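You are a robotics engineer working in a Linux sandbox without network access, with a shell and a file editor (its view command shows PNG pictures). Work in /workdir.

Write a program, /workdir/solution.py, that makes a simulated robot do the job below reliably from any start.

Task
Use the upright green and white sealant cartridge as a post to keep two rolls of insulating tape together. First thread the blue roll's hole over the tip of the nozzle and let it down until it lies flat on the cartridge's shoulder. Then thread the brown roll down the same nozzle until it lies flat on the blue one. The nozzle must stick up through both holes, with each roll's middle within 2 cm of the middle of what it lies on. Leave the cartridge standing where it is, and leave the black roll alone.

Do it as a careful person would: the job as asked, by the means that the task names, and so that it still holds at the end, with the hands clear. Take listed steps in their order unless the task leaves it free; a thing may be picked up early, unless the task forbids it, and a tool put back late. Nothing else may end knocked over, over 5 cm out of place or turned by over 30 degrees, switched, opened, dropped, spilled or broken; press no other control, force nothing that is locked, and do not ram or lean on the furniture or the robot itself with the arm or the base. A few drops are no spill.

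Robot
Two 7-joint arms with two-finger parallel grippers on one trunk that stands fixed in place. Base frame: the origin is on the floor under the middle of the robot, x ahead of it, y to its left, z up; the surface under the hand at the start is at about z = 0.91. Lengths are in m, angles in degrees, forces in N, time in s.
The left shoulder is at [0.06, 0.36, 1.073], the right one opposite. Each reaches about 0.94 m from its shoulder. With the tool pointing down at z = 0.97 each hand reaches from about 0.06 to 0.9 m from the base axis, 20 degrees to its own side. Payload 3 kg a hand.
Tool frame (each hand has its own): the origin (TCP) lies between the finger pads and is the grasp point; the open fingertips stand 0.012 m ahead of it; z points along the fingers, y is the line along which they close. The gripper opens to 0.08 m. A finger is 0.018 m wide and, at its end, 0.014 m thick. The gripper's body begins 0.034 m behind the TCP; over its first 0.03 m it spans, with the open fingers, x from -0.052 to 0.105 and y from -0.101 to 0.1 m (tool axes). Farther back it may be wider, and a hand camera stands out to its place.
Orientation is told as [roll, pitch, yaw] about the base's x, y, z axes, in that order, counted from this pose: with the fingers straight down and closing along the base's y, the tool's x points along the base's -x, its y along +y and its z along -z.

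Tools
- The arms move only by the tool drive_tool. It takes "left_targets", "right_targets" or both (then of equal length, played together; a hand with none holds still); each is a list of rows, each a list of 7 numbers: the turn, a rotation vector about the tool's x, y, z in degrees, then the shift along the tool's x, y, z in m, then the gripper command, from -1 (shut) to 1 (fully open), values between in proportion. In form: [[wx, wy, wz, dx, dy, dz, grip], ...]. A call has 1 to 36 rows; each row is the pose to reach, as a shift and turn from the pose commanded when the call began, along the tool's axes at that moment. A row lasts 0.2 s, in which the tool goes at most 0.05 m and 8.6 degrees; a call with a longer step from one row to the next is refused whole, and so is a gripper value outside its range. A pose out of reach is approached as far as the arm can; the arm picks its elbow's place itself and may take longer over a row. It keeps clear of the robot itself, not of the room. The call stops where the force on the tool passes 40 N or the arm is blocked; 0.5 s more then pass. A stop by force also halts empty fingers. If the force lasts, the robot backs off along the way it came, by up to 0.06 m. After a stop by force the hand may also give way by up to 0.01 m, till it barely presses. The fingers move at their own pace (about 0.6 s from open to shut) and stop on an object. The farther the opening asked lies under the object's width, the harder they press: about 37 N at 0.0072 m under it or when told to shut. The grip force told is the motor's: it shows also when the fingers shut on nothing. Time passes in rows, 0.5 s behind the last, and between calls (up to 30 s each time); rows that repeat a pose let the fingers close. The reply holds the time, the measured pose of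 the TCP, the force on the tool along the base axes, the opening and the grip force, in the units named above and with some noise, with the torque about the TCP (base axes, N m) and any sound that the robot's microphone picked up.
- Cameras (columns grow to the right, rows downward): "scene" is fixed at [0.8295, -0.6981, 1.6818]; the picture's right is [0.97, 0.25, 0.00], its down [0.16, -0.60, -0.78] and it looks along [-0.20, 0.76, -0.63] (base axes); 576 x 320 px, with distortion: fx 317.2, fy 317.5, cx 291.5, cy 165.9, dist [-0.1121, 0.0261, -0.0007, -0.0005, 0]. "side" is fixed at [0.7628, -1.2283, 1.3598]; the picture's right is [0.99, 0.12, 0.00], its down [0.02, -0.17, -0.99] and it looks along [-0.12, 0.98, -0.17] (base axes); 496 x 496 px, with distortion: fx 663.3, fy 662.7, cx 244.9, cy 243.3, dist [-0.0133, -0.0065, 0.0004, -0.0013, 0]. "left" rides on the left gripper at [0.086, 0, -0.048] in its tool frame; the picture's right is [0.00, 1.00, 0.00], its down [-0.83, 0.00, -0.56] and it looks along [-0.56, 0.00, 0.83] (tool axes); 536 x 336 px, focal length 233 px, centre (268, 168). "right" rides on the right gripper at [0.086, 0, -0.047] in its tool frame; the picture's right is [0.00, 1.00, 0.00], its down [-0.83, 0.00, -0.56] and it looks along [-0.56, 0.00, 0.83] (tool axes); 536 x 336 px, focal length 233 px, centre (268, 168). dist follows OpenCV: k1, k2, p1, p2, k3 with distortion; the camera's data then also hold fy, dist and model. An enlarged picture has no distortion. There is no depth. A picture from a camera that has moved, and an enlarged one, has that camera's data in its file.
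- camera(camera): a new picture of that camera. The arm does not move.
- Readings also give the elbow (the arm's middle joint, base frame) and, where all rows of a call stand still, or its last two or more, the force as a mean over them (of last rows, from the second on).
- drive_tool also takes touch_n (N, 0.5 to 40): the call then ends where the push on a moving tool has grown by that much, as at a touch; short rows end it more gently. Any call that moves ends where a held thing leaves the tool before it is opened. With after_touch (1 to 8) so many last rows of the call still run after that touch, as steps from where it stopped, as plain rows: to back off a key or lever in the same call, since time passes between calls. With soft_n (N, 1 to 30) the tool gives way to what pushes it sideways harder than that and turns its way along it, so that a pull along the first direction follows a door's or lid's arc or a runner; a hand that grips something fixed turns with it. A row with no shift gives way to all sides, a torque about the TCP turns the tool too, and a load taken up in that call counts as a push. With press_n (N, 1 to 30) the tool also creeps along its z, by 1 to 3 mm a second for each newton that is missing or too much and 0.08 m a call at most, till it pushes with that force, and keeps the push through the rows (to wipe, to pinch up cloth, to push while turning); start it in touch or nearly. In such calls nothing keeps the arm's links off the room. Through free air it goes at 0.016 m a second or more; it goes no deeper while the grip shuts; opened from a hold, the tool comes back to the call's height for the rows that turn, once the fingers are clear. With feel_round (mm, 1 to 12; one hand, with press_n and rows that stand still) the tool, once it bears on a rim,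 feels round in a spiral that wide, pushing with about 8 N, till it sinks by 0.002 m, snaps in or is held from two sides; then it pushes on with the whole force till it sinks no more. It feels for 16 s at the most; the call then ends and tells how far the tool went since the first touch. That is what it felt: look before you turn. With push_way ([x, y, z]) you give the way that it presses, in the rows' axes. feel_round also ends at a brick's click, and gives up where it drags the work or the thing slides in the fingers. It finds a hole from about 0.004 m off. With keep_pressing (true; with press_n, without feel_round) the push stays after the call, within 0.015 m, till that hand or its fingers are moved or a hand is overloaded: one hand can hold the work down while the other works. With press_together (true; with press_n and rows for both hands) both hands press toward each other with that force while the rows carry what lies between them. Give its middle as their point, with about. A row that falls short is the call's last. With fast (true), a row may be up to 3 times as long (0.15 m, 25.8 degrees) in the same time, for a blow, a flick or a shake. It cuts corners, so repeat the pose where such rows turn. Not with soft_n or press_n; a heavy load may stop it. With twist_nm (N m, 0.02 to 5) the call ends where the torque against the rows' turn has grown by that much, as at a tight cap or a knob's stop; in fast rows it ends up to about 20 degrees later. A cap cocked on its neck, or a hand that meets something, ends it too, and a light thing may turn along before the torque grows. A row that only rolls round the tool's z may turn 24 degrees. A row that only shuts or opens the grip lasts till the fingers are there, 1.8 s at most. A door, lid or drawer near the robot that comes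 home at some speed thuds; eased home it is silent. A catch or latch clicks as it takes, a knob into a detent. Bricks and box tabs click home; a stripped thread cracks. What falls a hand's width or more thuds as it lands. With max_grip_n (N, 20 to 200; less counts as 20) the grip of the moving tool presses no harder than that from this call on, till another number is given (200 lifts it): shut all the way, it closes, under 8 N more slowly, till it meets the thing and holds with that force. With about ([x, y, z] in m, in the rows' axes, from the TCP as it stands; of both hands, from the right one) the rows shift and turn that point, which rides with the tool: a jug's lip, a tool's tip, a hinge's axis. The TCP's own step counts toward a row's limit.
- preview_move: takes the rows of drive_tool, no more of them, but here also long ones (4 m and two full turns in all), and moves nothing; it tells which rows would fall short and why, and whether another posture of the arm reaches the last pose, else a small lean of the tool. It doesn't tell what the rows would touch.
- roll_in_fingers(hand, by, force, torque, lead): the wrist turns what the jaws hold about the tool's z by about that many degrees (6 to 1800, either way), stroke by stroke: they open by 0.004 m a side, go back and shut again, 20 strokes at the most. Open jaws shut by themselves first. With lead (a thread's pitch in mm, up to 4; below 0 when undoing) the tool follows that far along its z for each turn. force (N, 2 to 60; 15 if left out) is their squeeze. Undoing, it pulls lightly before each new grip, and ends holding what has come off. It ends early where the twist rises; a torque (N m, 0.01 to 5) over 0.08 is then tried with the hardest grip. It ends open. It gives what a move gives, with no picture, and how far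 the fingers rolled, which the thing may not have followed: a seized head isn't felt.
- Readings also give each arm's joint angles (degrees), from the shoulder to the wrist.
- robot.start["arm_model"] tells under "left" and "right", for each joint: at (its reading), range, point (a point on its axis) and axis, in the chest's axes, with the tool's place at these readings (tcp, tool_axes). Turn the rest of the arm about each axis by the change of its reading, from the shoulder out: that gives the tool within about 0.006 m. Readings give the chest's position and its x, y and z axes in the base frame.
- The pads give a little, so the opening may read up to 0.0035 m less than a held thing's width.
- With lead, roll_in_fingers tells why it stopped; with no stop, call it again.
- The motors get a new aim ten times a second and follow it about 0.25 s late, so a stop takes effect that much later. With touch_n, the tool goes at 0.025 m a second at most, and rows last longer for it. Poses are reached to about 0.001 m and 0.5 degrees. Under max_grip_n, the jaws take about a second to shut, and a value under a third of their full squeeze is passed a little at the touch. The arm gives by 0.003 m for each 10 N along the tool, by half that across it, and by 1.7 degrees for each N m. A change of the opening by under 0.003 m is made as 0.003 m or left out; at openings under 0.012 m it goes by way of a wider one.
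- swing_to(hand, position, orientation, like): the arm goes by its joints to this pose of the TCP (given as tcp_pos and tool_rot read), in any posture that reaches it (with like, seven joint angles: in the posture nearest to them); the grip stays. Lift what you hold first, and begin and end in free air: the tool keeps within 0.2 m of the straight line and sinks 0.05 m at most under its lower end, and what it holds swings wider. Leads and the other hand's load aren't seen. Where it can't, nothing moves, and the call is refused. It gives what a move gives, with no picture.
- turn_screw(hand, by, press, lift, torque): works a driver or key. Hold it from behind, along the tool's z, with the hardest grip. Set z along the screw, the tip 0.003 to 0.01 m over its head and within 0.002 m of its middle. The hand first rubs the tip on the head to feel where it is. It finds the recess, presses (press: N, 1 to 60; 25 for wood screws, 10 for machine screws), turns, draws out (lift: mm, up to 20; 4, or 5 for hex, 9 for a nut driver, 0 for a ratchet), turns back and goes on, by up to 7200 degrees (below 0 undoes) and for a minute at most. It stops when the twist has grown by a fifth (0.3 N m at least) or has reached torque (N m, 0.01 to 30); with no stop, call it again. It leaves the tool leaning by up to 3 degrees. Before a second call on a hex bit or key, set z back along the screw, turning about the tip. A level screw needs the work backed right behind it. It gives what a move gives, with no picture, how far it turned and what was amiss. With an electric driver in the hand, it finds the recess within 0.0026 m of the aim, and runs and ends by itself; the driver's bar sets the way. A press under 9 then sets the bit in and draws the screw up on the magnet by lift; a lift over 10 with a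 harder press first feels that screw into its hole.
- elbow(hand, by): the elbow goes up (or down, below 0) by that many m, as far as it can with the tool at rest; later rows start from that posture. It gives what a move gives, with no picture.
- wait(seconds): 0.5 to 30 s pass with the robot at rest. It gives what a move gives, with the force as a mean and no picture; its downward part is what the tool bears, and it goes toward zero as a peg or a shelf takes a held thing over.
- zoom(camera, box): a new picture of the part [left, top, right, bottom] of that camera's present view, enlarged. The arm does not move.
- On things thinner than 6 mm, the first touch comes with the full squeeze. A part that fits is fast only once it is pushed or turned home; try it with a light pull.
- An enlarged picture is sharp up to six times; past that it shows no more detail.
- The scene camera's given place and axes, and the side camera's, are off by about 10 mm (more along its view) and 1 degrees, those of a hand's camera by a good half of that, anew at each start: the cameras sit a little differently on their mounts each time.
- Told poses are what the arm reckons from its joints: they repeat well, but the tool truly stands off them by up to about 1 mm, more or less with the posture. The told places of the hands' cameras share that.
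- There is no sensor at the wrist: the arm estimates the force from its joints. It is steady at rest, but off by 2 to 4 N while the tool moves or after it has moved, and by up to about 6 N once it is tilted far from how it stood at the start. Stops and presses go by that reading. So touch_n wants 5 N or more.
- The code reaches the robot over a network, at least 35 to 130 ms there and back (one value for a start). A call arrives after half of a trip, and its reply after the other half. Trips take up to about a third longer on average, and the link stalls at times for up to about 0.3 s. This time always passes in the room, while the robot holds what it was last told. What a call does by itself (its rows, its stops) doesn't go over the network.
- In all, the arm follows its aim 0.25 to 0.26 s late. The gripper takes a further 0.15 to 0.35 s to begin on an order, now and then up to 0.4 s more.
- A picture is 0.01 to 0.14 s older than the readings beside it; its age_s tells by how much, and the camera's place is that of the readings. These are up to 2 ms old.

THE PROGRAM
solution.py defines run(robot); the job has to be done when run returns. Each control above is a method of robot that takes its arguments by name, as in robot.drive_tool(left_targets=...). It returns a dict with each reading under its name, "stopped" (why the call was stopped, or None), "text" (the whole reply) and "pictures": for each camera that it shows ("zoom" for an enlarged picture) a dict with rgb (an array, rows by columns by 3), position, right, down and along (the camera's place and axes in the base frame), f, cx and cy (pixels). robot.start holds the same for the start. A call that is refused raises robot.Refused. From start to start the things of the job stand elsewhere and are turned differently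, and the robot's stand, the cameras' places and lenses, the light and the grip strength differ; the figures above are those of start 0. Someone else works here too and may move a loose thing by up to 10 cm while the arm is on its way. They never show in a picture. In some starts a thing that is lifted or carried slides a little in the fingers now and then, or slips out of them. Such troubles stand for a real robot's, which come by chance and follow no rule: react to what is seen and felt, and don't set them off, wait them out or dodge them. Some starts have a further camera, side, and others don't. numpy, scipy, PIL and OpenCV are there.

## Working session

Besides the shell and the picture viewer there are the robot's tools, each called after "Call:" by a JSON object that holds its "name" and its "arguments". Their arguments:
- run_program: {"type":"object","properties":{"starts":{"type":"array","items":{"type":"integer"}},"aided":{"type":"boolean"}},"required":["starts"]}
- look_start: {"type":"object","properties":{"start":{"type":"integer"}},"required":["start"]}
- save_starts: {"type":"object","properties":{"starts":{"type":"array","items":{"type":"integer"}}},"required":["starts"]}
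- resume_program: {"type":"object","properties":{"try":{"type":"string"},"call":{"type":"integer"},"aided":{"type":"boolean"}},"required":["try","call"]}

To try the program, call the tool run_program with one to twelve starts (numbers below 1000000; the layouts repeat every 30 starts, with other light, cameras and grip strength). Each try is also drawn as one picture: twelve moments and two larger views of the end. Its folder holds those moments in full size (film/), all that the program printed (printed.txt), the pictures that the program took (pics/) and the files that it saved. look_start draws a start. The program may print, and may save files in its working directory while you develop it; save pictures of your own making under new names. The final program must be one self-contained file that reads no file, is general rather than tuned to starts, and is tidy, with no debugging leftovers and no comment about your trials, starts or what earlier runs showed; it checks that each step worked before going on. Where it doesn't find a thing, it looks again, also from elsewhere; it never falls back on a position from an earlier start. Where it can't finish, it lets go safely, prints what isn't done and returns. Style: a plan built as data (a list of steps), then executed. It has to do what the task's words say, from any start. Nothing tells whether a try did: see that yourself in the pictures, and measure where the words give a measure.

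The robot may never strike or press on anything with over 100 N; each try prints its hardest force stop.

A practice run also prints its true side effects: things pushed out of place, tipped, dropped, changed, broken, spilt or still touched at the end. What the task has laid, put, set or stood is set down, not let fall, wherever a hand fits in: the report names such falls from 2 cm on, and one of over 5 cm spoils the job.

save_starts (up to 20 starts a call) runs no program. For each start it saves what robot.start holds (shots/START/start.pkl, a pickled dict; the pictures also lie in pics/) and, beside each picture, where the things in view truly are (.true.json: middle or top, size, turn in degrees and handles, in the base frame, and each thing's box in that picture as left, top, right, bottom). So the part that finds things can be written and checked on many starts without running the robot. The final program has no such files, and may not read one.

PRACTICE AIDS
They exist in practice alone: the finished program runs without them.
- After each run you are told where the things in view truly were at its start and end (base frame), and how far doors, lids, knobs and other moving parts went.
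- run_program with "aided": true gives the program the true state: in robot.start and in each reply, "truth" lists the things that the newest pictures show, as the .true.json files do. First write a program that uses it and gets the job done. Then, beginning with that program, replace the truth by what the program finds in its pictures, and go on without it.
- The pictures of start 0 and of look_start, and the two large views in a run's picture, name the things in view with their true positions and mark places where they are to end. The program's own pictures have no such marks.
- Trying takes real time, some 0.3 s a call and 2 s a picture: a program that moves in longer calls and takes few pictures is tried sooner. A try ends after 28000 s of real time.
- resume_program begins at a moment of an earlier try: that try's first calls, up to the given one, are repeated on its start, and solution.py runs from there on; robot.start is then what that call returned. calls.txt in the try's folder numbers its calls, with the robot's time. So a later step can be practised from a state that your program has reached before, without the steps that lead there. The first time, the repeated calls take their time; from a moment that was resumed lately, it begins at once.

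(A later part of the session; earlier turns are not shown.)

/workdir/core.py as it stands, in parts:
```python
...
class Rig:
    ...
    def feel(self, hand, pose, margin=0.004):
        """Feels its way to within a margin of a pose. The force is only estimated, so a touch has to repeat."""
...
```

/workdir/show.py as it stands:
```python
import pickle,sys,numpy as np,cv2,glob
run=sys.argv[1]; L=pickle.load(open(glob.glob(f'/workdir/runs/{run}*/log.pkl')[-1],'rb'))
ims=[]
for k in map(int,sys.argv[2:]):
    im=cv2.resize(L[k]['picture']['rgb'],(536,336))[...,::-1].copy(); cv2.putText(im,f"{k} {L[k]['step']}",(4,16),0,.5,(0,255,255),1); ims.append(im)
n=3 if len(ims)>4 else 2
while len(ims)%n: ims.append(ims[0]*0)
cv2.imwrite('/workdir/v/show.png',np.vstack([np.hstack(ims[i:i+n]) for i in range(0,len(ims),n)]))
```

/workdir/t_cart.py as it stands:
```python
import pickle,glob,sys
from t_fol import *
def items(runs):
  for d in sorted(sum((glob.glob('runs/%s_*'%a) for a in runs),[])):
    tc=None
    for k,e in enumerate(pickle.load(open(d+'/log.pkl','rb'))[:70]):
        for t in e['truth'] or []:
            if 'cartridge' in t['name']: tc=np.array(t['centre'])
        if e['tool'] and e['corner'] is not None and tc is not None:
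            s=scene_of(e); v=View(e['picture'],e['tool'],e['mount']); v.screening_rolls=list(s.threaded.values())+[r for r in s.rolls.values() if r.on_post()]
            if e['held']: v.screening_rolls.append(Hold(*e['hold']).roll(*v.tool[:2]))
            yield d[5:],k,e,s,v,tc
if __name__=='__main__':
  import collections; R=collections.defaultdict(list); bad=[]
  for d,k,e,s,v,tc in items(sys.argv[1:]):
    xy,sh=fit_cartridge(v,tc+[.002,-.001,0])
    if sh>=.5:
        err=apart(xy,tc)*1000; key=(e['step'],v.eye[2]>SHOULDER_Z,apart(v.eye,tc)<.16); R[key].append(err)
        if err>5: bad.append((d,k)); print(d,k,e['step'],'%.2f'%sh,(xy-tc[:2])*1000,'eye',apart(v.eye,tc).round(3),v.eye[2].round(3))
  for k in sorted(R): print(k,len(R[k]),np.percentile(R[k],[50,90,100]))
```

Call:
{"name": "run_program", "arguments": {"starts": [212,213,214,215,216,217,218,219,220,221,222,223], "aided": false}}

```text
start 212: the program ran to its end; ended at 73 s after 52 calls; force stops 0; side effects: none; picture: runs/026_start212/film.png
truly, at the start (base frame, m): roll of insulating tape middle [0.451, 0.443, 0.919], turned -70.0 degrees; caulk cartridge middle [0.359, 0.483, 1.051], turned -39.0 degrees; roll of insulating tape middle [0.246, 0.174, 0.919], turned 31.0 degrees; roll of insulating tape middle [0.446, 0.22, 0.919], turned -90.0 degrees
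truly, at the end (base frame, m): roll of insulating tape middle [0.359, 0.478, 1.136], turned -71.0 degrees; caulk cartridge middle [0.359, 0.483, 1.051], turned -39.0 degrees; roll of insulating tape middle [0.358, 0.475, 1.155], turned -60.0 degrees; roll of insulating tape middle [0.446, 0.22, 0.919], turned -90.0 degrees
Done: both rolls lie on the cartridge, with the nozzle through their holes.

start 213: the program ran to its end; ended at 96 s after 71 calls; force stops 0; side effects: none; picture: runs/026_start213/film.png
truly, at the start (base frame, m): roll of insulating tape middle [0.662, 0.017, 0.919], turned 119.0 degrees; caulk cartridge middle [0.774, 0.015, 1.051], turned -173.0 degrees; roll of insulating tape middle [0.462, -0.179, 0.919], turned -46.0 degrees
truly, at the end (base frame, m): roll of insulating tape middle [0.773, 0.015, 1.136], turned 129.0 degrees; caulk cartridge middle [0.774, 0.015, 1.051], turned -173.0 degrees; roll of insulating tape middle [0.773, 0.015, 1.155], turned -119.0 degrees; roll of insulating tape middle [0.72, -0.18, 0.919], turned -90.0 degrees
Setback: the brown roll slipped out of the fingers
Done: both rolls lie on the cartridge, with the nozzle through their holes.

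start 214: the program ran to its end; ended at 77 s after 58 calls; force stops 0; side effects: none; picture: runs/026_start214/film.png
truly, at the start (base frame, m): roll of insulating tape middle [0.79, 0.189, 0.919], turned -65.0 degrees; caulk cartridge middle [0.938, 0.186, 1.051], turned 87.0 degrees; roll of insulating tape middle [0.784, -0.071, 0.919], turned -51.0 degrees
truly, at the end (base frame, m): roll of insulating tape middle [0.937, 0.186, 1.136], turned -85.0 degrees; caulk cartridge middle [0.938, 0.186, 1.051], turned 87.0 degrees; roll of insulating tape middle [0.937, 0.187, 1.155], turned -8.0 degrees; roll of insulating tape middle [0.903, 0.02, 0.919], turned -90.0 degrees
Done: both rolls lie on the cartridge, with the nozzle through their holes.

start 215: the program ran to its end; ended at 224 s after 151 calls; force stops 0; side effects: none; picture: runs/026_start215/film.png
truly, at the start (base frame, m): roll of insulating tape middle [0.706, 0.114, 0.919], turned -157.0 degrees; caulk cartridge middle [0.811, 0.144, 1.051], turned -95.0 degrees; roll of insulating tape middle [0.56, -0.006, 0.919], turned 128.0 degrees
truly, at the end (base frame, m): roll of insulating tape middle [0.81, 0.145, 1.136], turned -165.0 degrees; caulk cartridge middle [0.811, 0.144, 1.051], turned -95.0 degrees; roll of insulating tape middle [0.81, 0.145, 1.155], turned 115.0 degrees; roll of insulating tape middle [0.759, -0.08, 0.919], turned -90.0 degrees
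Setback: the blue roll slipped out of the fingers
Setback: the brown roll slipped out of the fingers
Setback: the brown roll slipped out of the fingers
Setback: the brown roll slipped out of the fingers
Setback: the brown roll slipped out of the fingers
Setback: the brown roll slipped out of the fingers
Setback: the brown roll slipped out of the fingers
Done: both rolls lie on the cartridge, with the nozzle through their holes.

start 216: the program ran to its end; ended at 404 s after 174 calls; force stops 0; side effects: none; picture: runs/026_start216/film.png
truly, at the start (base frame, m): roll of insulating tape middle [0.881, 0.048, 0.919], turned 33.0 degrees; caulk cartridge middle [0.671, -0.04, 1.051], turned 56.0 degrees; roll of insulating tape middle [0.591, -0.183, 0.919], turned 89.0 degrees
truly, at the end (base frame, m): roll of insulating tape middle [0.672, -0.04, 1.136], turned 19.0 degrees; caulk cartridge middle [0.671, -0.04, 1.051], turned 56.0 degrees; roll of insulating tape middle [0.672, -0.04, 1.155], turned 143.0 degrees
Setback: the way on is not clear
Setback: the way on is not clear
Setback: the left hand met something on its way
Setback: neither hand can take the blue roll to the nozzle
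Setback: the blue roll is not where it was
Setback: the brown roll slipped out of the fingers
Done: both rolls lie on the cartridge, with the nozzle through their holes.

start 217: the program ran to its end; ended at 71 s after 53 calls; force stops 0; side effects: none; picture: runs/026_start217/film.png
truly, at the start (base frame, m): roll of insulating tape middle [0.419, -0.05, 0.919], turned -179.0 degrees; caulk cartridge middle [0.917, -0.196, 1.051], turned 3.0 degrees; roll of insulating tape middle [0.543, -0.292, 0.919], turned 44.0 degrees
truly, at the end (base frame, m): roll of insulating tape middle [0.913, -0.198, 1.136], turned 161.0 degrees; caulk cartridge middle [0.917, -0.196, 1.051], turned 3.0 degrees; roll of insulating tape middle [0.912, -0.197, 1.155], turned 109.0 degrees; roll of insulating tape middle [0.843, -0.23, 0.919], turned -90.0 degrees
Done: both rolls lie on the cartridge, with the nozzle through their holes.

start 218: the program ran to its end; ended at 145 s after 103 calls; force stops 0; side effects: none; picture: runs/026_start218/film.png
truly, at the start (base frame, m): roll of insulating tape middle [0.85, 0.312, 0.919], turned -94.0 degrees; caulk cartridge middle [0.793, 0.425, 1.051], turned -116.0 degrees; roll of insulating tape middle [0.722, 0.209, 0.919], turned -22.0 degrees
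truly, at the end (base frame, m): roll of insulating tape middle [0.793, 0.426, 1.136], turned -28.0 degrees; caulk cartridge middle [0.793, 0.425, 1.051], turned -116.0 degrees; roll of insulating tape middle [0.793, 0.424, 1.155], turned -25.0 degrees; roll of insulating tape middle [0.851, 0.17, 0.919], turned -90.0 degrees
Setback: the blue roll slipped out of the fingers
Setback: the blue roll slipped out of the fingers
Setback: the brown roll slipped out of the fingers
Done: both rolls lie on the cartridge, with the nozzle through their holes.

start 219: the program ran to its end; ended at 79 s after 53 calls; force stops 0; side effects: none; picture: runs/026_start219/film.png
truly, at the start (base frame, m): roll of insulating tape middle [0.637, 0.02, 0.919], turned -85.0 degrees; caulk cartridge middle [0.728, 0.146, 1.051], turned 123.0 degrees; roll of insulating tape middle [0.465, -0.068, 0.919], turned -41.0 degrees
truly, at the end (base frame, m): roll of insulating tape middle [0.728, 0.145, 1.136], turned -70.0 degrees; caulk cartridge middle [0.728, 0.146, 1.051], turned 123.0 degrees; roll of insulating tape middle [0.727, 0.144, 1.155], turned -23.0 degrees; roll of insulating tape middle [0.7, -0.116, 0.919], turned -90.0 degrees
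Done: both rolls lie on the cartridge, with the nozzle through their holes.

start 220: the program ran to its end; ended at 73 s after 50 calls; force stops 0; side effects: none; picture: runs/026_start220/film.png
truly, at the start (base frame, m): roll of insulating tape middle [0.695, 0.1, 0.919], turned 134.0 degrees; caulk cartridge middle [0.827, -0.068, 1.051], turned 34.0 degrees; roll of insulating tape middle [0.721, -0.028, 0.919], turned -142.0 degrees
truly, at the end (base frame, m): roll of insulating tape middle [0.826, -0.068, 1.136], turned 126.0 degrees; caulk cartridge middle [0.827, -0.068, 1.051], turned 34.0 degrees; roll of insulating tape middle [0.826, -0.069, 1.155], turned -145.0 degrees; roll of insulating tape middle [0.95, -0.09, 0.919], turned -90.0 degrees
Done: both rolls lie on the cartridge, with the nozzle through their holes.

start 221: the program ran to its end; ended at 185 s after 137 calls; force stops 1, the hardest at 40 N; side effects: none; picture: runs/026_start221/film.png
truly, at the start (base frame, m): roll of insulating tape middle [0.792, 0.141, 0.919], turned 95.0 degrees; caulk cartridge middle [0.895, 0.278, 1.051], turned 143.0 degrees; roll of insulating tape middle [0.655, 0.097, 0.919], turned 127.0 degrees
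truly, at the end (base frame, m): roll of insulating tape middle [0.895, 0.276, 1.136], turned 98.0 degrees; caulk cartridge middle [0.895, 0.278, 1.051], turned 143.0 degrees; roll of insulating tape middle [0.892, 0.273, 1.155], turned 106.0 degrees; roll of insulating tape middle [0.958, 0.02, 0.919], turned -90.0 degrees
Setback: the left hand met something on its way
Setback: the blue roll does not lie flat and centred on its seat
Setback: the way on is not clear
Done: both rolls lie on the cartridge, with the nozzle through their holes.

start 222: the program ran to its end; ended at 89 s after 68 calls; force stops 0; side effects: none; picture: runs/026_start222/film.png
truly, at the start (base frame, m): roll of insulating tape middle [0.636, -0.149, 0.919], turned 157.0 degrees; caulk cartridge middle [0.793, -0.255, 1.051], turned -64.0 degrees; roll of insulating tape middle [0.587, -0.277, 0.919], turned -158.0 degrees
truly, at the end (base frame, m): roll of insulating tape middle [0.794, -0.255, 1.136], turned 108.0 degrees; caulk cartridge middle [0.793, -0.255, 1.051], turned -64.0 degrees; roll of insulating tape middle [0.794, -0.255, 1.155], turned 178.0 degrees; roll of insulating tape middle [0.628, -0.458, 0.919], turned -135.0 degrees
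Setback: the brown roll slipped out of the fingers
Done: both rolls lie on the cartridge, with the nozzle through their holes.

start 223: the program ran to its end; ended at 176 s after 125 calls; force stops 0; side effects: none; picture: runs/026_start223/film.png
truly, at the start (base frame, m): roll of insulating tape middle [0.712, -0.064, 0.919], turned -117.0 degrees; caulk cartridge middle [0.697, 0.033, 1.051], turned -36.0 degrees; roll of insulating tape middle [0.48, -0.111, 0.919], turned 147.0 degrees
truly, at the end (base frame, m): roll of insulating tape middle [0.698, 0.033, 1.136], turned -72.0 degrees; caulk cartridge middle [0.697, 0.033, 1.051], turned -36.0 degrees; roll of insulating tape middle [0.697, 0.034, 1.155], turned 100.0 degrees; roll of insulating tape middle [0.739, -0.18, 0.919], turned -90.0 degrees
Setback: the blue roll slipped out of the fingers
Setback: the blue roll slipped out of the fingers
Setback: the brown roll slipped out of the fingers
Setback: the brown roll slipped out of the fingers
Setback: the brown roll slipped out of the fingers
Done: both rolls lie on the cartridge, with the nozzle through their holes.
```

```bash
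cd /workdir; grep -v "mount\|lying\|cpu" runs/026_start221/debug.txt | cut -c1-230 | head -120
```

```text
 pic0 scene survey t=0.0
 pic1 right survey t=0.0
 pic2 left survey t=0.0
     corner 0.68 [493.8 315.5  -1.3] gaps [215.9  35. ]
     corner 1.00 [488.1 321.4   0.5] gaps [211.6  53. ]
     cart 0.82 [885. 275.]
     cart 0.74 [873.3 273.1]
PLAN l52 cost 16.4 50>53 post n=9 foot [  9.  -18.2] lean 9 entry [ 61.9  32.1 -37.8  77.6 -34.5  69.4 -89.1]
 pic3 left approach t=18.1
     roll blue @[793.2 138.7 919.5] 0
     cart 0.72 [893.7 277.2]
 pic4 left approach t=20.6
     roll blue @[792.5 139.7 919.5] 0
     cart 0.85 [893.9 275.1]
     corner 0.30 [495.5 321.    0.6] gaps [207.2  50.1]
 pic5 left approach t=22.4
     roll blue @[792.2 140.8 919.5] 0
     cart 1.00 [893.5 276.4]
  grip 0.056 t=26.2 w 67.2 F 37.8 z 925.6 [-1.1  1.5  0.1] [-1.   1.5  0.1] gap 22.4
 pic6 left carry t=27.4
     HOLD 0.90 [ 1.9  0.1 -5.9] 51.0 err @[791.3 141.1 954.5] 1
 pic7 left thread t=28.8
     HOLD 0.90 [ 1.8  0.2 -5.9] 50.8 err @[834.9 206.7 954.9] 0
     cart 0.82 [894.3 277.9]
     corner 0.28 [495.  321.9   0.6] gaps [206.2  48.1]
 pic8 left thread t=32.9
     HOLD 0.73 [ 1.8  0.2 -6. ] 49.9 err @[ 892.4  274.4 1213.1] 10
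     nozzle 1.00 [895.5 276.9]
   STOP thread 34.5 drive_tool stopped in row 5 (left hand): the force on the tool changed by as much as was asked; the commanded pose now lies on the row's line [-1.7  0.3 -0.9] 
      q [  30.7   47.4  -32.9   49.2  -31.1   60.7 -107.7]
   STOP thread 36.4 drive_tool stopped in row 6 (left hand): the force on the tool changed by as much as was asked; the commanded pose now lies on the row's line [-0.1 -2.5 -1.1] 
      q [  29.6   48.3  -31.6   48.   -29.4   62.1 -108.4]
   STOP thread 38.0 drive_tool stopped in row 5 (left hand): the force on the tool changed by as much as was asked; the commanded pose now lies on the row's line [-1.7 -1.4 -1.2] 
      q [  28.5   49.4  -30.6   46.   -27.8   63.8 -108.7]
   STOP thread 39.6 drive_tool stopped in row 5 (left hand): the force on the tool changed by as much as was asked; the commanded pose now lies on the row's line [ 0.1 -3.1 -2.1] 
      q [  27.9   50.2  -29.9   45.2  -27.    64.7 -108.7]
   STOP thread 41.3 drive_tool stopped in row 6 (left hand): the force on the tool changed by as much as was asked; the commanded pose now lies on the row's line [-1.9 -2.3 -1.5] 
      q [  26.9   51.5  -28.9   43.6  -25.6   66.1 -108.7]
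   STOP thread 42.7 drive_tool stopped in row 4 (left hand): the force on the tool changed by as much as was asked; the commanded pose now lies on the row's line [-4.4 -4.5 -2.5] 
      q [  26.3   52.5  -28.4   41.7  -25.    67.4 -109. ]
   STOP thread 44.0 drive_tool stopped in row 4 (left hand): the force on the tool passed its limit at 40 N (the readings are from after the stop); the commanded [ 0.2 -3.1 -0.5] 
      q [  26.4   52.4  -28.3   42.5  -25.1   67.3 -109. ]
   STOP thread 45.5 drive_tool stopped in row 3 (left hand): the force on the tool changed by as much as was asked; the commanded pose now lies on the row's line [ 0.9 -4.5 -2. ] 
      q [  26.4   52.6  -28.1   43.4  -25.1   66.7 -108.5]
 pic9 left set_down t=45.5
     HOLD 0.88 [ 1.8 -0.1 -6.2] 50.3 err @[ 894.2  275.3 1149.9] 1
   STOP set_down 46.8 drive_tool stopped in row 3 (left hand): the force on the tool changed by as much as was asked; the commanded pose now lies on the row's line [-1.7 -3.4 -0.9] 
      q [  26.4   52.4  -28.    43.7  -25.2   66.6 -108.2]
   STOP set_down 48.0 drive_tool stopped in row 3 (left hand): the force on the tool changed by as much as was asked; the commanded pose now lies on the row's line [ 0.2 -3.7 -2.8] 
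      q [  26.7   51.7  -27.9   45.2  -25.4   65.2 -107.4]
>> set_down Setback: the left hand met something on its way
  grip 0.080 t=61.5 w 80.1 F 0.1 z 926.4 [-1.3  1.8  2.4] [-0.5  1.   0.1] gap 23.6
PLAN l52 cost 18.6 55>53 post n=9 foot [  9.  -18.2] lean 17 entry [ 72.   47.9 -61.1  68.4 -11.4  72.9 -97.1]
 pic10 left approach t=70.2
     roll blue @[793.9 139.  919.5] 0
     cart 0.75 [894.2 276.9]
 pic11 left approach t=72.6
     roll blue @[792.6 140.4 919.5] 0
     cart 0.89 [894.  275.5]
     corner 0.28 [495.9 320.9   0.6] gaps [205.9  48.1]
 pic12 left approach t=74.2
     roll blue @[792.1 141.  919.5] 0
  grip 0.056 t=78.0 w 66.9 F 38.5 z 925.2 [-0.9  1.4 -0.3] [-0.7  1.4 -0.5] gap 19.7
 pic13 left carry t=79.2
     HOLD 0.93 [ 3.   0.2 -5.6] 50.7 err @[792.3 141.8 954.8] 2
 pic14 left thread t=80.7
     HOLD 0.90 [ 3.   0.1 -5.7] 50.4 err @[840.9 205.2 954.8] 0
     cart 0.74 [894.5 277.8]
     corner 0.27 [495.5 320.6   0.5] gaps [206.5  46.6]
 pic15 left thread t=84.7
     HOLD 0.85 [ 3.   0.1 -5.6] 49.4 err @[ 890.9  272.9 1208.3] 18
     nozzle 1.00 [895.1 276.5]
 pic16 left set_down t=88.5
     HOLD 0.89 [ 3.1  0.2 -5.9] 49.7 err @[ 893.5  275.8 1148.2] 0
   STOP set_down 89.8 drive_tool stopped in row 3 (left hand): the force on the tool changed by as much as was asked; the commanded pose now lies on the row's line [-0.6 -1.3 -1.8] 
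      q [  33.7   56.1  -46.    45.5   -7.8   64.  -112.8]
   STOP set_down 91.3 drive_tool stopped in row 3 (left hand): the force on the tool changed by as much as was asked; the commanded pose now lies on the row's line [ 0.7 -2.9 -0.9] 
      q [  34.8   55.1  -46.    48.8   -8.6   61.4 -112.9]
  grip 0.080 t=93.1 w 79.5 F 0.1 z 1144.9 [ 0.7 -2.9 -0.9] [ 0.1 -3.2 -0.1] gap 10.8
 pic17 left inspect t=96.2
     roll blue @[ 894.1  266.5 1137.6] 10
     cart 0.76 [896.1 276.8]
ACCEPT? blue [ -1.  -10.    1.6] tilt 9.9
>> inspect Setback: the blue roll does not lie flat and centred on its seat
PLAN l52 cost 17.7 45>53 post n=7 foot [0.  1.2] lean 0 entry [  60.6   46.   -61.9   66.1  -15.5   61.1 -115.9]
 pic18 left approach t=98.6
     roll blue @[ 894.2  265.5 1137.8] 10
     cart 0.70 [895.1 276.3]
 pic19 left approach t=100.3
     roll blue @[ 895.2  267.1 1136.2] 12
     cart 0.55 [897. 276.]
 pic20 left approach t=101.9
     roll blue @[ 895.2  268.2 1135.4] 12
 pic21 scene approach t=101.9
     cart 0.16 [886.3 273.5]
  grip 0.056 t=105.8 w 67.2 F 37.7 z 1140.6 [-1.5  1.7 -0.7] [-1.9  1.8 -0.6] gap 13.8
 pic22 left carry t=106.8
     HOLD 0.86 [ 2.4  0.3 -5.9] 50.7 err @[ 896.3  268.1 1148.1] 13
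 pic23 left set_down t=108.0
     HOLD 0.89 [ 2.5  0.2 -6.1] 51.0 err @[ 894.2  275.6 1146.8] 0
   STOP set_down 109.2 drive_tool stopped in row 3 (left hand): the force on the tool changed by as much as was asked; the commanded pose now lies on the row's line [-1.5 -2.2  0.1] 
      q [  35.3   55.8  -47.9   48.    -8.    62.2 -112.6]
   STOP set_down 110.6 drive_tool stopped in row 3 (left hand): the force on the tool changed by as much as was asked; the commanded pose now lies on the row's line [-3.8 -3.6 -0.7] 
      q [  36.    55.5  -48.    49.8   -8.5   60.6 -111.9]
  grip 0.080 t=112.0 w 78.9 F 0.1 z 1146.2 [-3.8 -3.6 -0.7] [ 1.4 -7.8 -0.6] gap 10.1
 pic24 left inspect t=115.0
     roll blue @[ 895.1  272.9 1136.7] 1
     cart 0.76 [896.1 276.9]
ACCEPT? blue [-0.  -3.6  0.7] tilt 1.1
PLAN l52 cost 20.1 65>53 post n=9 foot [  9.  -20.1] lean 9 entry [ 86.3  42.4 -61.3  74.5 -15.4  88.3 -83. ]
 pic25 left approach t=119.1
     roll brown @[656.9  94.8 919.5] 0
     cart 0.75 [897.2 278. ]
 pic26 left approach t=121.6
     roll brown @[655.5  95.9 919.5] 0
     corner 1.00 [488.2 310.    0.5] gaps [198.4  36.9]
 pic27 left approach t=123.2
     roll brown @[655.2  96.6 919.5] 0
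 pic28 scene approach t=123.2
     cart 0.61 [884.5 274.7]
```

```bash
cd /workdir && grep -v "mount\|lying" runs/026_start216/debug.txt | cut -c1-230 | head -130
```

```text
 pic0 scene survey t=0.0
 pic1 right survey t=0.0
 pic2 left survey t=0.0
     corner 0.57 [379.2 213.9   0.3] gaps [311.3 239.2]
     corner 0.89 [380.8 213.4  -0.5] gaps [309.8 235. ]
     cart 0.61 [660.  -34.9]
     cart 0.79 [662.5 -42.7]
     cart 0.68 [692.9 -25.7]
PLAN l-28 cost 46.8 130>130 RELAY [64.7  5.6 92. ] n=7 foot [0.  3.5] lean 0 entry [  66.2   74.  -101.2   68.6   96.5   84.2  -39. ]
   cpu choose 64.0
 pic3 left approach t=45.7
     roll blue @[879.1  49.7 919.5] 0
     corner 0.62 [389.2 218.7  -0.3] gaps [330.6 260.2]
>> approach Setback: the way on is not clear
PLAN l-33 cost 41.8 135>90 RELAY [78.3 -0.2 92. ] n=7 foot [0.  3.5] lean 0 entry [ 57.6  70.7 -92.6  56.3  98.5  79.2 -45.3]
   cpu choose 58.8
 pic4 left approach t=77.0
     search blue 0.00 @[883.  49. 944.] 90
     roll blue unseen
     corner 0.55 [391.9 218.7  -0.2] gaps [333.6 260.5]
 pic5 left approach t=79.3
     roll blue @[880.2  48.9 919.5] 0
     corner 0.52 [392.8 218.7  -0.1] gaps [334.7 260.8]
 pic6 left approach t=81.1
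     roll blue @[881.6  47.  919.5] 0
     corner 0.15 [393.  218.7  -0.1] gaps [334.9 260.8]
 pic7 scene approach t=81.1
     cart 0.66 [662.6 -42.8]
>> approach Setback: the way on is not clear
  grip 0.080 t=82.4 w 80.1 F 0.0 z 953.5 [-1.1 -2.6  2.7] [-1.1 -2.4  2.7] gap 1.8
PLAN l-33 cost 45.3 135>90 RELAY [78.6 -0.5 92. ] n=7 foot [0.  3.5] lean 0 entry [ 59.6  78.5 -94.1  65.9 111.3  85.1 -66.4]
   cpu choose 62.9
   drift [ 63.8  71.3 -92.4  66.2  98.5  78.8 -55.4] [-0.2 -4.3  6.  -0.3 -6.3 -3.5  0.1]
 pic8 left approach t=117.8
     roll blue @[879.7  50.  919.5] 0
     corner 0.46 [393.5 218.7  -0.1] gaps [335.4 260.8]
 pic9 left approach t=119.5
     roll blue @[880.4  47.9 919.5] 0
     corner 0.06 [393.8 218.7  -0.1] gaps [335.8 260.9]
 pic10 left approach t=120.8
     search blue 0.00 @[850.7  62.3 919.5] 0
     roll blue @[882.2  45.2 919.5] 0
     corner 0.08 [392.9 218.7  -0.1] gaps [334.8 260.8]
 pic11 scene approach t=120.8
     cart 0.65 [662.5 -42.8]
  grip 0.056 t=125.9 w 66.8 F 31.4 z 926.0 [-1.8 -1.1  2.5] [-1.2 -1.1  5. ] gap -1.2
   STOP carry 126.9 drive_tool stopped in row 3 (left hand): the arm was blocked (forearm on something outside); the commanded pose is now the measured one [-1.1 -0.9  2.5] 
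      q [ 47.3  86.6 -82.8  48.4 108.1  64.9 -52.6]
>> carry Setback: the left hand met something on its way
   STOP carry 128.7 drive_tool stopped in row 2 (left hand): the arm was blocked (forearm on something outside); the commanded pose is now the measured one [-1.3 -0.8  2.6] 
      q [ 47.4  86.4 -82.4  48.4 108.   64.8 -52.5]
  grip 0.074 t=130.0 w 73.8 F 0.1 z 927.1 [-1.3 -0.8  2.6] [-1.4 -0.6  2.6] gap -0.2
  grip 0.080 t=134.9 w 79.8 F 0.0 z 1122.1 [0.3 1.  0.9] [-0.9  0.8  1.2] gap 34.1
PLAN None
   drift [  73.    34.3  -56.1   88.9   39.1   23.5 -177.1] [-2.8 -2.3  4.4  0.6 -6.2 -1.7  3.5]
   drift [  69.6   34.4  -55.1   93.2   33.7   23.4 -185. ] [-3.2 -2.6  4.7  1.  -6.7 -2.1  4.2]
 pic12 left choose t=148.9
     roll blue @[878.5  41.6 919.5] 0
     cart 0.68 [673.2 -42.5]
     corner 0.97 [394.7 214.2  -0.2] gaps [325.5 255.7]
PLAN None
   drift [  96.3    4.1  -64.9   85.9   21.7   40.  -161.1] [-6.7 -0.8  7.4 -0.  -2.  -0.2  1.2]
 pic13 left choose t=157.8
     roll blue @[881.   43.  919.5] 0
     cart 0.44 [672.7 -39.2]
PLAN None
>> choose Setback: neither hand can take the blue roll to the nozzle
 pic14 left find t=157.8
     search blue 1.00 @[880.5  43.1 919.5] 0
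     roll blue @[880.5  43.1 919.5] 0
     cart 0.44 [671.2 -39.7]
PLAN None
 pic15 left choose t=170.9
     roll blue @[879.5  41.8 919.5] 0
     cart 0.55 [673.8 -40.8]
     corner 0.94 [396.4 213.3  -0.1] gaps [327.1 253.5]
PLAN None
 pic16 left choose t=179.6
     roll blue @[881.6  42.5 919.5] 0
     cart 0.39 [671.6 -40.6]
PLAN l-33 cost 65.9 135>90 RELAY [80.1  1.2 92. ] n=7 foot [0.  3.5] lean 0 entry [  62.2   78.3 -104.3   66.7  103.9   80.7  -35.4]
   cpu choose 56.3
 pic17 left approach t=221.1
     roll blue @[875.9  43.9 919.5] 0
     corner 0.50 [391.1 216.1  -0.1] gaps [322.  256.6]
 pic18 left approach t=223.0
     roll blue @[877.5  43.5 919.5] 0
     corner 0.56 [392.2 216.1   0. ] gaps [323.4 256.9]
 pic19 left approach t=224.8
     search blue 0.00 @[823.3  71.3 919.5] 0
     roll blue unseen
 pic20 scene approach t=224.8
     cart 0.62 [662.8 -42.7]
>> approach Setback: the blue roll is not where it was
  grip 0.080 t=226.3 w 79.8 F 0.0 z 954.3 [-1.2  0.   2. ] [-1.2  0.1  2.1] gap 0.0
 pic21 left find t=229.8
     search blue 0.00 @[ 974.3 -577.9  940.8] 45
     roll blue unseen
     corner 0.70 [392.  216.1   0. ] gaps [323.2 257. ]
 pic22 scene find t=229.8
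     search blue 1.00 @[819.4  72.6 919.5] 0
     roll blue @[819.4  72.6 919.5] 0
PLAN r47 cost 19.0 -15>15 RELAY [72.3 11.6 92. ] n=7 foot [0.  3.5] lean 0 entry [  68.2   58.4  -53.7   67.6    6.8   39.1 -124.6]
   cpu choose 261.4
   drift [ 21.5   2.1 -33.2  75.5  12.9  27.  -45.2] [-11.5  -0.3  11.9   0.2  -1.3  -0.2   0.9]
 pic23 right approach t=292.7
     roll blue @[826.4  74.  919.5] 0
     corner 0.90 [397.8 213.8   0.1] gaps [329.6 255.3]
 pic24 right approach t=295.1
     roll blue @[825.6  74.3 919.5] 0
     corner 0.85 [396.8 212.9   0.2] gaps [328.9 254.8]
 pic25 right approach t=296.5
     roll blue @[825.1  74.5 919.5] 0
     corner 0.74 [395.3 212.2   0.2] gaps [327.6 254.2]
 pic26 scene approach t=296.5
     cart 0.62 [663.3 -42.7]
  grip 0.056 t=300.1 w 67.2 F 31.0 z 926.1 [-0.4 -3.9  1.7] [-0.3 -3.7  1.9] gap 9.8
 pic27 right carry t=301.3
     HOLD 0.92 [ 1.4 -0.  -6.5] 44.5 err @[824.3  75.  954.3] 2
 pic28 right set_down t=304.1
     HOLD 0.89 [ 0.6 -0.  -6.6] 44.8 err @[722.6 114.2 953.3] 0
  grip 0.080 t=307.9 w 79.4 F 0.1 z 927.8 [ 1.3 -1.8  2.7] [ 1.3 -4.7  0.2] gap 10.1
PLAN r52 cost 21.2 12>-32 post n=9 foot [  9.  -18.2] lean 0 entry [  50.    11.5  -11.5  105.3  -53.4   23.8 -110.4]
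   cpu choose 5.8
 pic29 right approach t=322.4
     roll blue @[728.6 116.5 919.5] 0
     cart 0.83 [672.3 -39.1]
     corner 0.97 [395.3 213.7   0.3] gaps [329.3 254.1]
 pic30 right approach t=324.9
     roll blue @[725.9 115.8 919.5] 0
```

```bash
cd /workdir
cat t_pass.py; cat util.py | head -60; grep -c STOP runs/02[2-6]_*/debug.txt | grep -v ":0"; grep -h "STOP" runs/02[0-6]_*/debug.txt | grep -v "held thing left" | awk '{print $2}' | sort | uniq -c; for d in runs/02[0-6]_*; do n=$(grep "STOP" $d/debug.txt | grep -vc "held thing left"); [ $n -gt 0 ] && echo $d $n $(grep "STOP" $d/debug.txt | grep -v "held thing left" | awk '{print $2}' | tr '\n' ' '); done
```

```text
from t_plan import *
for i in map(int,sys.argv[1:]):
    s=scene_of(i); st=load(i)
    for col in('blue','brown'):
      for n in range(3):
        t=time.time()
        b=plan_pass([Planner(Space(Arm(h),s,None,col,True),np.radians(st[h+'_joint angles']),[],Hold.deepest(t)) for h in HANDS for t in THREADING_TILTS+OTHER_TILTS],s,col)
        hd=lambda f:np.degrees(np.arctan2(f[1,0],f[0,0]))
        print(i,col,b and '%s%d cost %.1f %.0f>%.0f %s lean %d'%(b.hand[0],b.hold.tilt,b.cost,hd(b.frames[0]),hd(b.frames[1]),'post' if b.threads() else 'RELAY %s'%(b.middles[1]*100),b.stops[-2][2]),'%.0fs'%(time.time()-t),flush=True)
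        if not b or b.threads(): break
        s.rolls[col]=Roll(b.middles[1],UP)
      s.threaded[col]=Roll(s.seat(),UP); del s.rolls[col]
import pickle,numpy as np,cv2,json,glob
def load(i): return pickle.load(open(f'/workdir/shots/{i}/start.pkl','rb'))
def truth(i):
    out={}
    for cam in ['scene','side','right','left']:
        try: T=json.load(open(f'/workdir/shots/{i}/pics/000_{cam}.true.json'))['things']
        except: continue
        if len(T)==3:
            return dict(blue=np.array(T[0]['centre']),cart=np.array(T[1]['centre']),brown=np.array(T[2]['centre']))
def project(p,X):
    d=np.asarray(X,float)-p['position']
    z=d@p['along']; zz=np.where(z>1e-3,z,1e-3)
    x=d@p['right']/zz; y=d@p['down']/zz
    ok=z>1e-3
    if 'dist' in p:
        k1,k2,p1,p2,k3=p['dist']; r2=x*x+y*y
        ok=ok&(r2<1.8)
        g=1+k1*r2+k2*r2**2+k3*r2**3
        x,y=x*g+2*p1*x*y+p2*(r2+2*x*x), y*g+p1*(r2+2*y*y)+2*p2*x*y
    u=p['f']*x+p['cx']; v=p.get('fy',p['f'])*y+p['cy']
    return np.where(ok,u,-1e4),np.where(ok,v,-1e4)
def rectify(p,x0,x1,y0,y1,res,z=0.91):
    xs=np.arange(x1,x0,-res); ys=np.arange(y1,y0,-res)
    X=np.stack(np.broadcast_arrays(xs[:,None],ys[None,:],z),-1)
    u,v=project(p,X)
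    return cv2.remap(p['rgb'],(u-.5).astype('f4'),(v-.5).astype('f4'),cv2.INTER_LINEAR)
runs/022_start28/debug.txt:2
runs/022_start29/debug.txt:1
runs/022_start66/debug.txt:5
runs/022_start79/debug.txt:1
runs/024_start126/debug.txt:2
runs/024_start18/debug.txt:1
runs/024_start28/debug.txt:1
runs/024_start36/debug.txt:3
runs/024_start58/debug.txt:5
runs/024_start66/debug.txt:4
runs/025_start205/debug.txt:1
runs/025_start208/debug.txt:2
runs/025_start209/debug.txt:2
runs/026_start213/debug.txt:1
runs/026_start215/debug.txt:7
runs/026_start216/debug.txt:3
runs/026_start218/debug.txt:3
runs/026_start221/debug.txt:15
runs/026_start222/debug.txt:1
runs/026_start223/debug.txt:5
      7 approach
      6 carry
      6 set_down
      9 thread
runs/020_start15 2 carry carry
runs/022_start66 5 approach approach approach approach approach
runs/024_start66 4 approach approach carry carry
runs/026_start216 2 carry carry
runs/026_start221 15 thread thread thread thread thread thread thread thread set_down set_down set_down set_down set_down set_down threadgrep: runs/023_start66/debug.txt: No such file or directory
```

```bash
cd /workdir && export OMP_NUM_THREADS=1 && python3 show.py 026_start221 2 3 4 7 8 26 && cat t_cor.py | head -50
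```

```text
from t_cart import *
import core_old, itertools
for d,grp in itertools.groupby(items(sys.argv[1:]),key=lambda r:r[0]):
    grp=list(grp); out={}
    for name,f in(('old',core_old.fit_corner),('new',fit_corner)):
        c=grp[0][3].corner; G=[]
        for _,k,e,s,v,tc in grp:
            if e['step'] in('thread','set_down') and not (v.eye[2]<SHOULDER_Z): continue
            v.cartridge=s.cartridge
            p,sh=f(v,c)
            if sh>=.5: c=Corner(*p)
            G.append((np.array([COUNTER_DEPTH,0])-c.local(tc)[:2])*1000)
        G=np.array(G); out[name]=G
    print(d,*['%s first %s last %s range %s |'%(n,G[0],G[-1],np.ptp(G,axis=0)) for n,G in out.items()])
```

View /workdir/v/show.png

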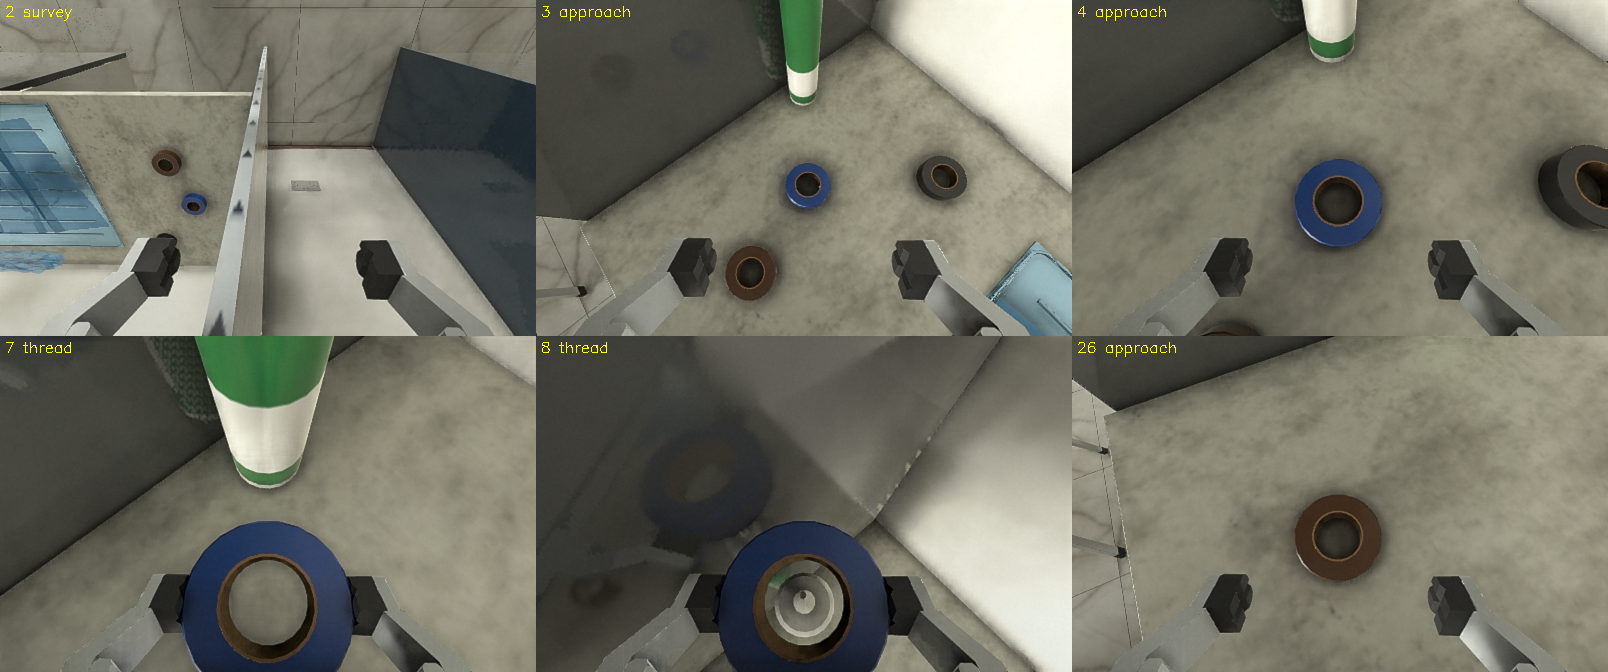

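```bash
cd /workdir && cat t_cart.py t_plan.py; grep -v "mount\|lying\|cpu" runs/026_start221/debug.txt | cut -c1-230 | sed -n '120,200p'; grep -h "corner" runs/020_start11/debug.txt
```

```text
import pickle,glob,sys
from t_fol import *
def items(runs):
  for d in sorted(sum((glob.glob('runs/%s_*'%a) for a in runs),[])):
    tc=None
    for k,e in enumerate(pickle.load(open(d+'/log.pkl','rb'))[:70]):
        for t in e['truth'] or []:
            if 'cartridge' in t['name']: tc=np.array(t['centre'])
        if e['tool'] and e['corner'] is not None and tc is not None:
            s=scene_of(e); v=View(e['picture'],e['tool'],e['mount']); v.screening_rolls=list(s.threaded.values())+[r for r in s.rolls.values() if r.on_post()]
            if e['held']: v.screening_rolls.append(Hold(*e['hold']).roll(*v.tool[:2]))
            yield d[5:],k,e,s,v,tc
if __name__=='__main__':
  import collections; R=collections.defaultdict(list); bad=[]
  for d,k,e,s,v,tc in items(sys.argv[1:]):
    xy,sh=fit_cartridge(v,tc+[.002,-.001,0])
    if sh>=.5:
        err=apart(xy,tc)*1000; key=(e['step'],v.eye[2]>SHOULDER_Z,apart(v.eye,tc)<.16); R[key].append(err)
        if err>5: bad.append((d,k)); print(d,k,e['step'],'%.2f'%sh,(xy-tc[:2])*1000,'eye',apart(v.eye,tc).round(3),v.eye[2].round(3))
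  for k in sorted(R): print(k,len(R[k]),np.percentile(R[k],[50,90,100]))
from util import *; from core2 import *
import feas,time,sys
np.set_printoptions(precision=0,suppress=True,linewidth=200)
def scene_of(i):
    T=truth(i); s=Scene(); s.corner=Corner(*feas.room(i).pose); s.cartridge=np.array([*T['cart'][:2],.91])
    s.rolls={k:Roll(np.array([*m[:2],.9195]),UP) for k,m in dict(blue=T['blue'],brown=T['brown'],black=feas.RM[i]['black']).items()}; return s
if __name__=='__main__':
  for i in map(int,sys.argv[1:]):
    s=scene_of(i); st=load(i); t=time.time()
    for col in('blue','brown'):
        line=''; best=None
        for h in HANDS:
            A=Arm(h); q=np.radians(st[h+'_joint angles'])
            for tilt in (42,47,52,56):
                H=Hold.deepest(tilt); sp=Space(A,s,handled=col)
                a=plan_arrivals(Space(A,s,handled=col,opening=NARROW,reserve=sp.reserve),H,s.seat(),threading_choices(s.seat()))
                b=plan_transfer(sp,H,s.rolls[col],s.seat(),a,q)
                line+=' %s%d:%2s/%2s'%(h[0],tilt,'%.0f'%a.cost[0] if len(a.cost) else '-','%.0f'%b.cost if b else '-')
                if b and (not best or b.cost<best.cost): best=b
        hd=lambda f:np.degrees(np.arctan2(f[1,0],f[0,0]))
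        print('%2d %5s'%(i,col),line,'|',best and '%s%d %.0f>%.0f foot %.2f %.2f lean %d'%(best.hand[0],best.hold.tilt,hd(best.frames[0]),hd(best.frames[1]),best.stops[FOOT][0],best.stops[FOOT][1]+s.seat()[2]-.9195,best.stops[-2][2]),'%.0fs'%(time.time()-t),flush=True)
        s.threaded[col]=Roll(s.seat(),UP); del s.rolls[col]
     cart 0.61 [884.5 274.7]
  grip 0.056 t=127.1 w 66.6 F 37.4 z 925.3 [-1.5  1.4  0.2] [-1.3  2.  -0.6] gap 23.0
 pic29 left carry t=128.2
     HOLD 0.92 [ 2.1 -0.  -5.7] 51.5 err @[654.9  96.9 954.9] 1
 pic30 left thread t=130.7
     HOLD 0.89 [ 2.2  0.1 -5.7] 51.0 err @[839.9 206.  953.3] 0
     cart 0.78 [894.3 278. ]
     corner 0.97 [495.7 310.8   0.4] gaps [206.6  35.4]
 pic31 left thread t=134.9
     HOLD 0.76 [ 2.2  0.2 -5.8] 49.9 err @[ 892.5  274.4 1213.3] 10
     nozzle 1.00 [895.5 276.8]
   STOP thread 138.3 drive_tool stopped in row 12 (left hand): the force on the tool changed by as much as was asked; the commanded pose now lies on the row's lin [-1.7 -1.2 -0.4] 
      q [  26.2   62.8  -44.3   26.2   -6.5   75.2 -113.5]
 pic32 left set_down t=138.3
     HOLD 0.87 [ 2.2  0.2 -5.8] 50.0 err @[ 893.6  277.2 1166.4] 0
>> set_down Setback: the way on is not clear
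   dls dev set_down [  21.5   67.8  -46.4   11.2  -10.1   77.4 -114.8] [ 14.8 -10.8  -8.2  31.    0.5 -13.9   2. ]
  grip 0.080 t=152.8 w 80.1 F 0.1 z 926.4 [-1.4  1.2  3.8] [-0.4  0.6  1.9] gap 23.8
PLAN l52 cost 36.5 72>55 post n=9 foot [  9.  -20.1] lean 17 entry [ 80.4  54.  -67.8  60.   -3.4  98.6 -85.5]
 pic33 left approach t=159.2
     roll brown @[658.6  95.  919.5] 0
     cart 0.70 [897.7 279. ]
 pic34 left approach t=161.8
     roll brown @[656.9  95.7 919.5] 0
     corner 1.00 [495.7 310.1   0.5] gaps [205.5  36.4]
 pic35 left approach t=163.5
     roll brown @[656.   95.8 919.5] 0
 pic36 scene approach t=163.5
     cart 0.61 [884.7 274.8]
  grip 0.056 t=167.4 w 66.3 F 38.2 z 925.8 [-0.6  0.7  1.2] [-0.6  0.8  0.9] gap 23.2
 pic37 left carry t=168.6
     HOLD 0.91 [ 2.7  0.1 -5.9] 51.2 err @[656.4  96.  954.6] 1
 pic38 left thread t=171.1
     HOLD 0.90 [ 2.6  0.1 -5.7] 51.0 err @[844.  203.4 954.1] 0
     cart 0.70 [894.7 277.5]
     corner 0.92 [496.6 310.5   0.3] gaps [207.1  35.4]
 pic39 left thread t=175.3
     HOLD 0.78 [ 2.7  0.2 -5.7] 49.8 err @[ 891.5  270.8 1209.1] 18
     nozzle 1.00 [895.2 276.4]
 pic40 left set_down t=178.2
     HOLD 0.87 [ 2.8  0.2 -6.1] 49.7 err @[ 893.2  273.8 1166.2] 0
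  grip 0.074 t=180.8 w 74.1 F 0.1 z 1161.9 [-2.9  1.1  3. ] [-2.  -0.3  0.4] gap -0.3
  grip 0.080 t=185.0 w 80.1 F 0.2 z 1237.4 [-1.6  0.   0.1] [-1.7  1.2 -0.5] gap 102.0
 pic41 left inspect t=185.0
     roll brown @[ 892.9  272.3 1154.4] 0
     cart 0.71 [896. 277.]
ACCEPT? brown [-2.3 -4.1 -0.6] tilt 0.1
>> inspect Done: both rolls lie on the cartridge, with the nozzle through their holes.
     corner 0.78 [491.  317.6  -0.1] gaps [189.9  44.8]
     corner 0.52 [496.3 313.9  -1.1] gaps [194.6  33.7]
     corner 0.98 [491.1 317.7  -0.1] gaps [206.5  38.3]
     corner 0.48 [492.  306.4  -0.2] gaps [207.9  27.3]
     corner 0.95 [490.2 315.5  -0.1] gaps [202.9  35.1]
     corner 0.99 [491.3 317.5  -0. ] gaps [203.3  38.4]
     corner 1.00 [491.3 317.4  -0. ] gaps [203.2  38.2]
     corner 0.96 [491.  316.7   0. ] gaps [201.5  36.5]
     corner 0.93 [491.1 315.5   0.1] gaps [202.7  33.5]
     corner 0.94 [488.8 316.4  -0. ] gaps [202.2  34.7]
     corner 1.00 [488.8 317.4  -0. ] gaps [202.2  35.6]
     corner 0.93 [491.6 316.9   0. ] gaps [202.   36.4]
     corner 0.92 [491.  315.1   0. ] gaps [203.1  32.6]
```

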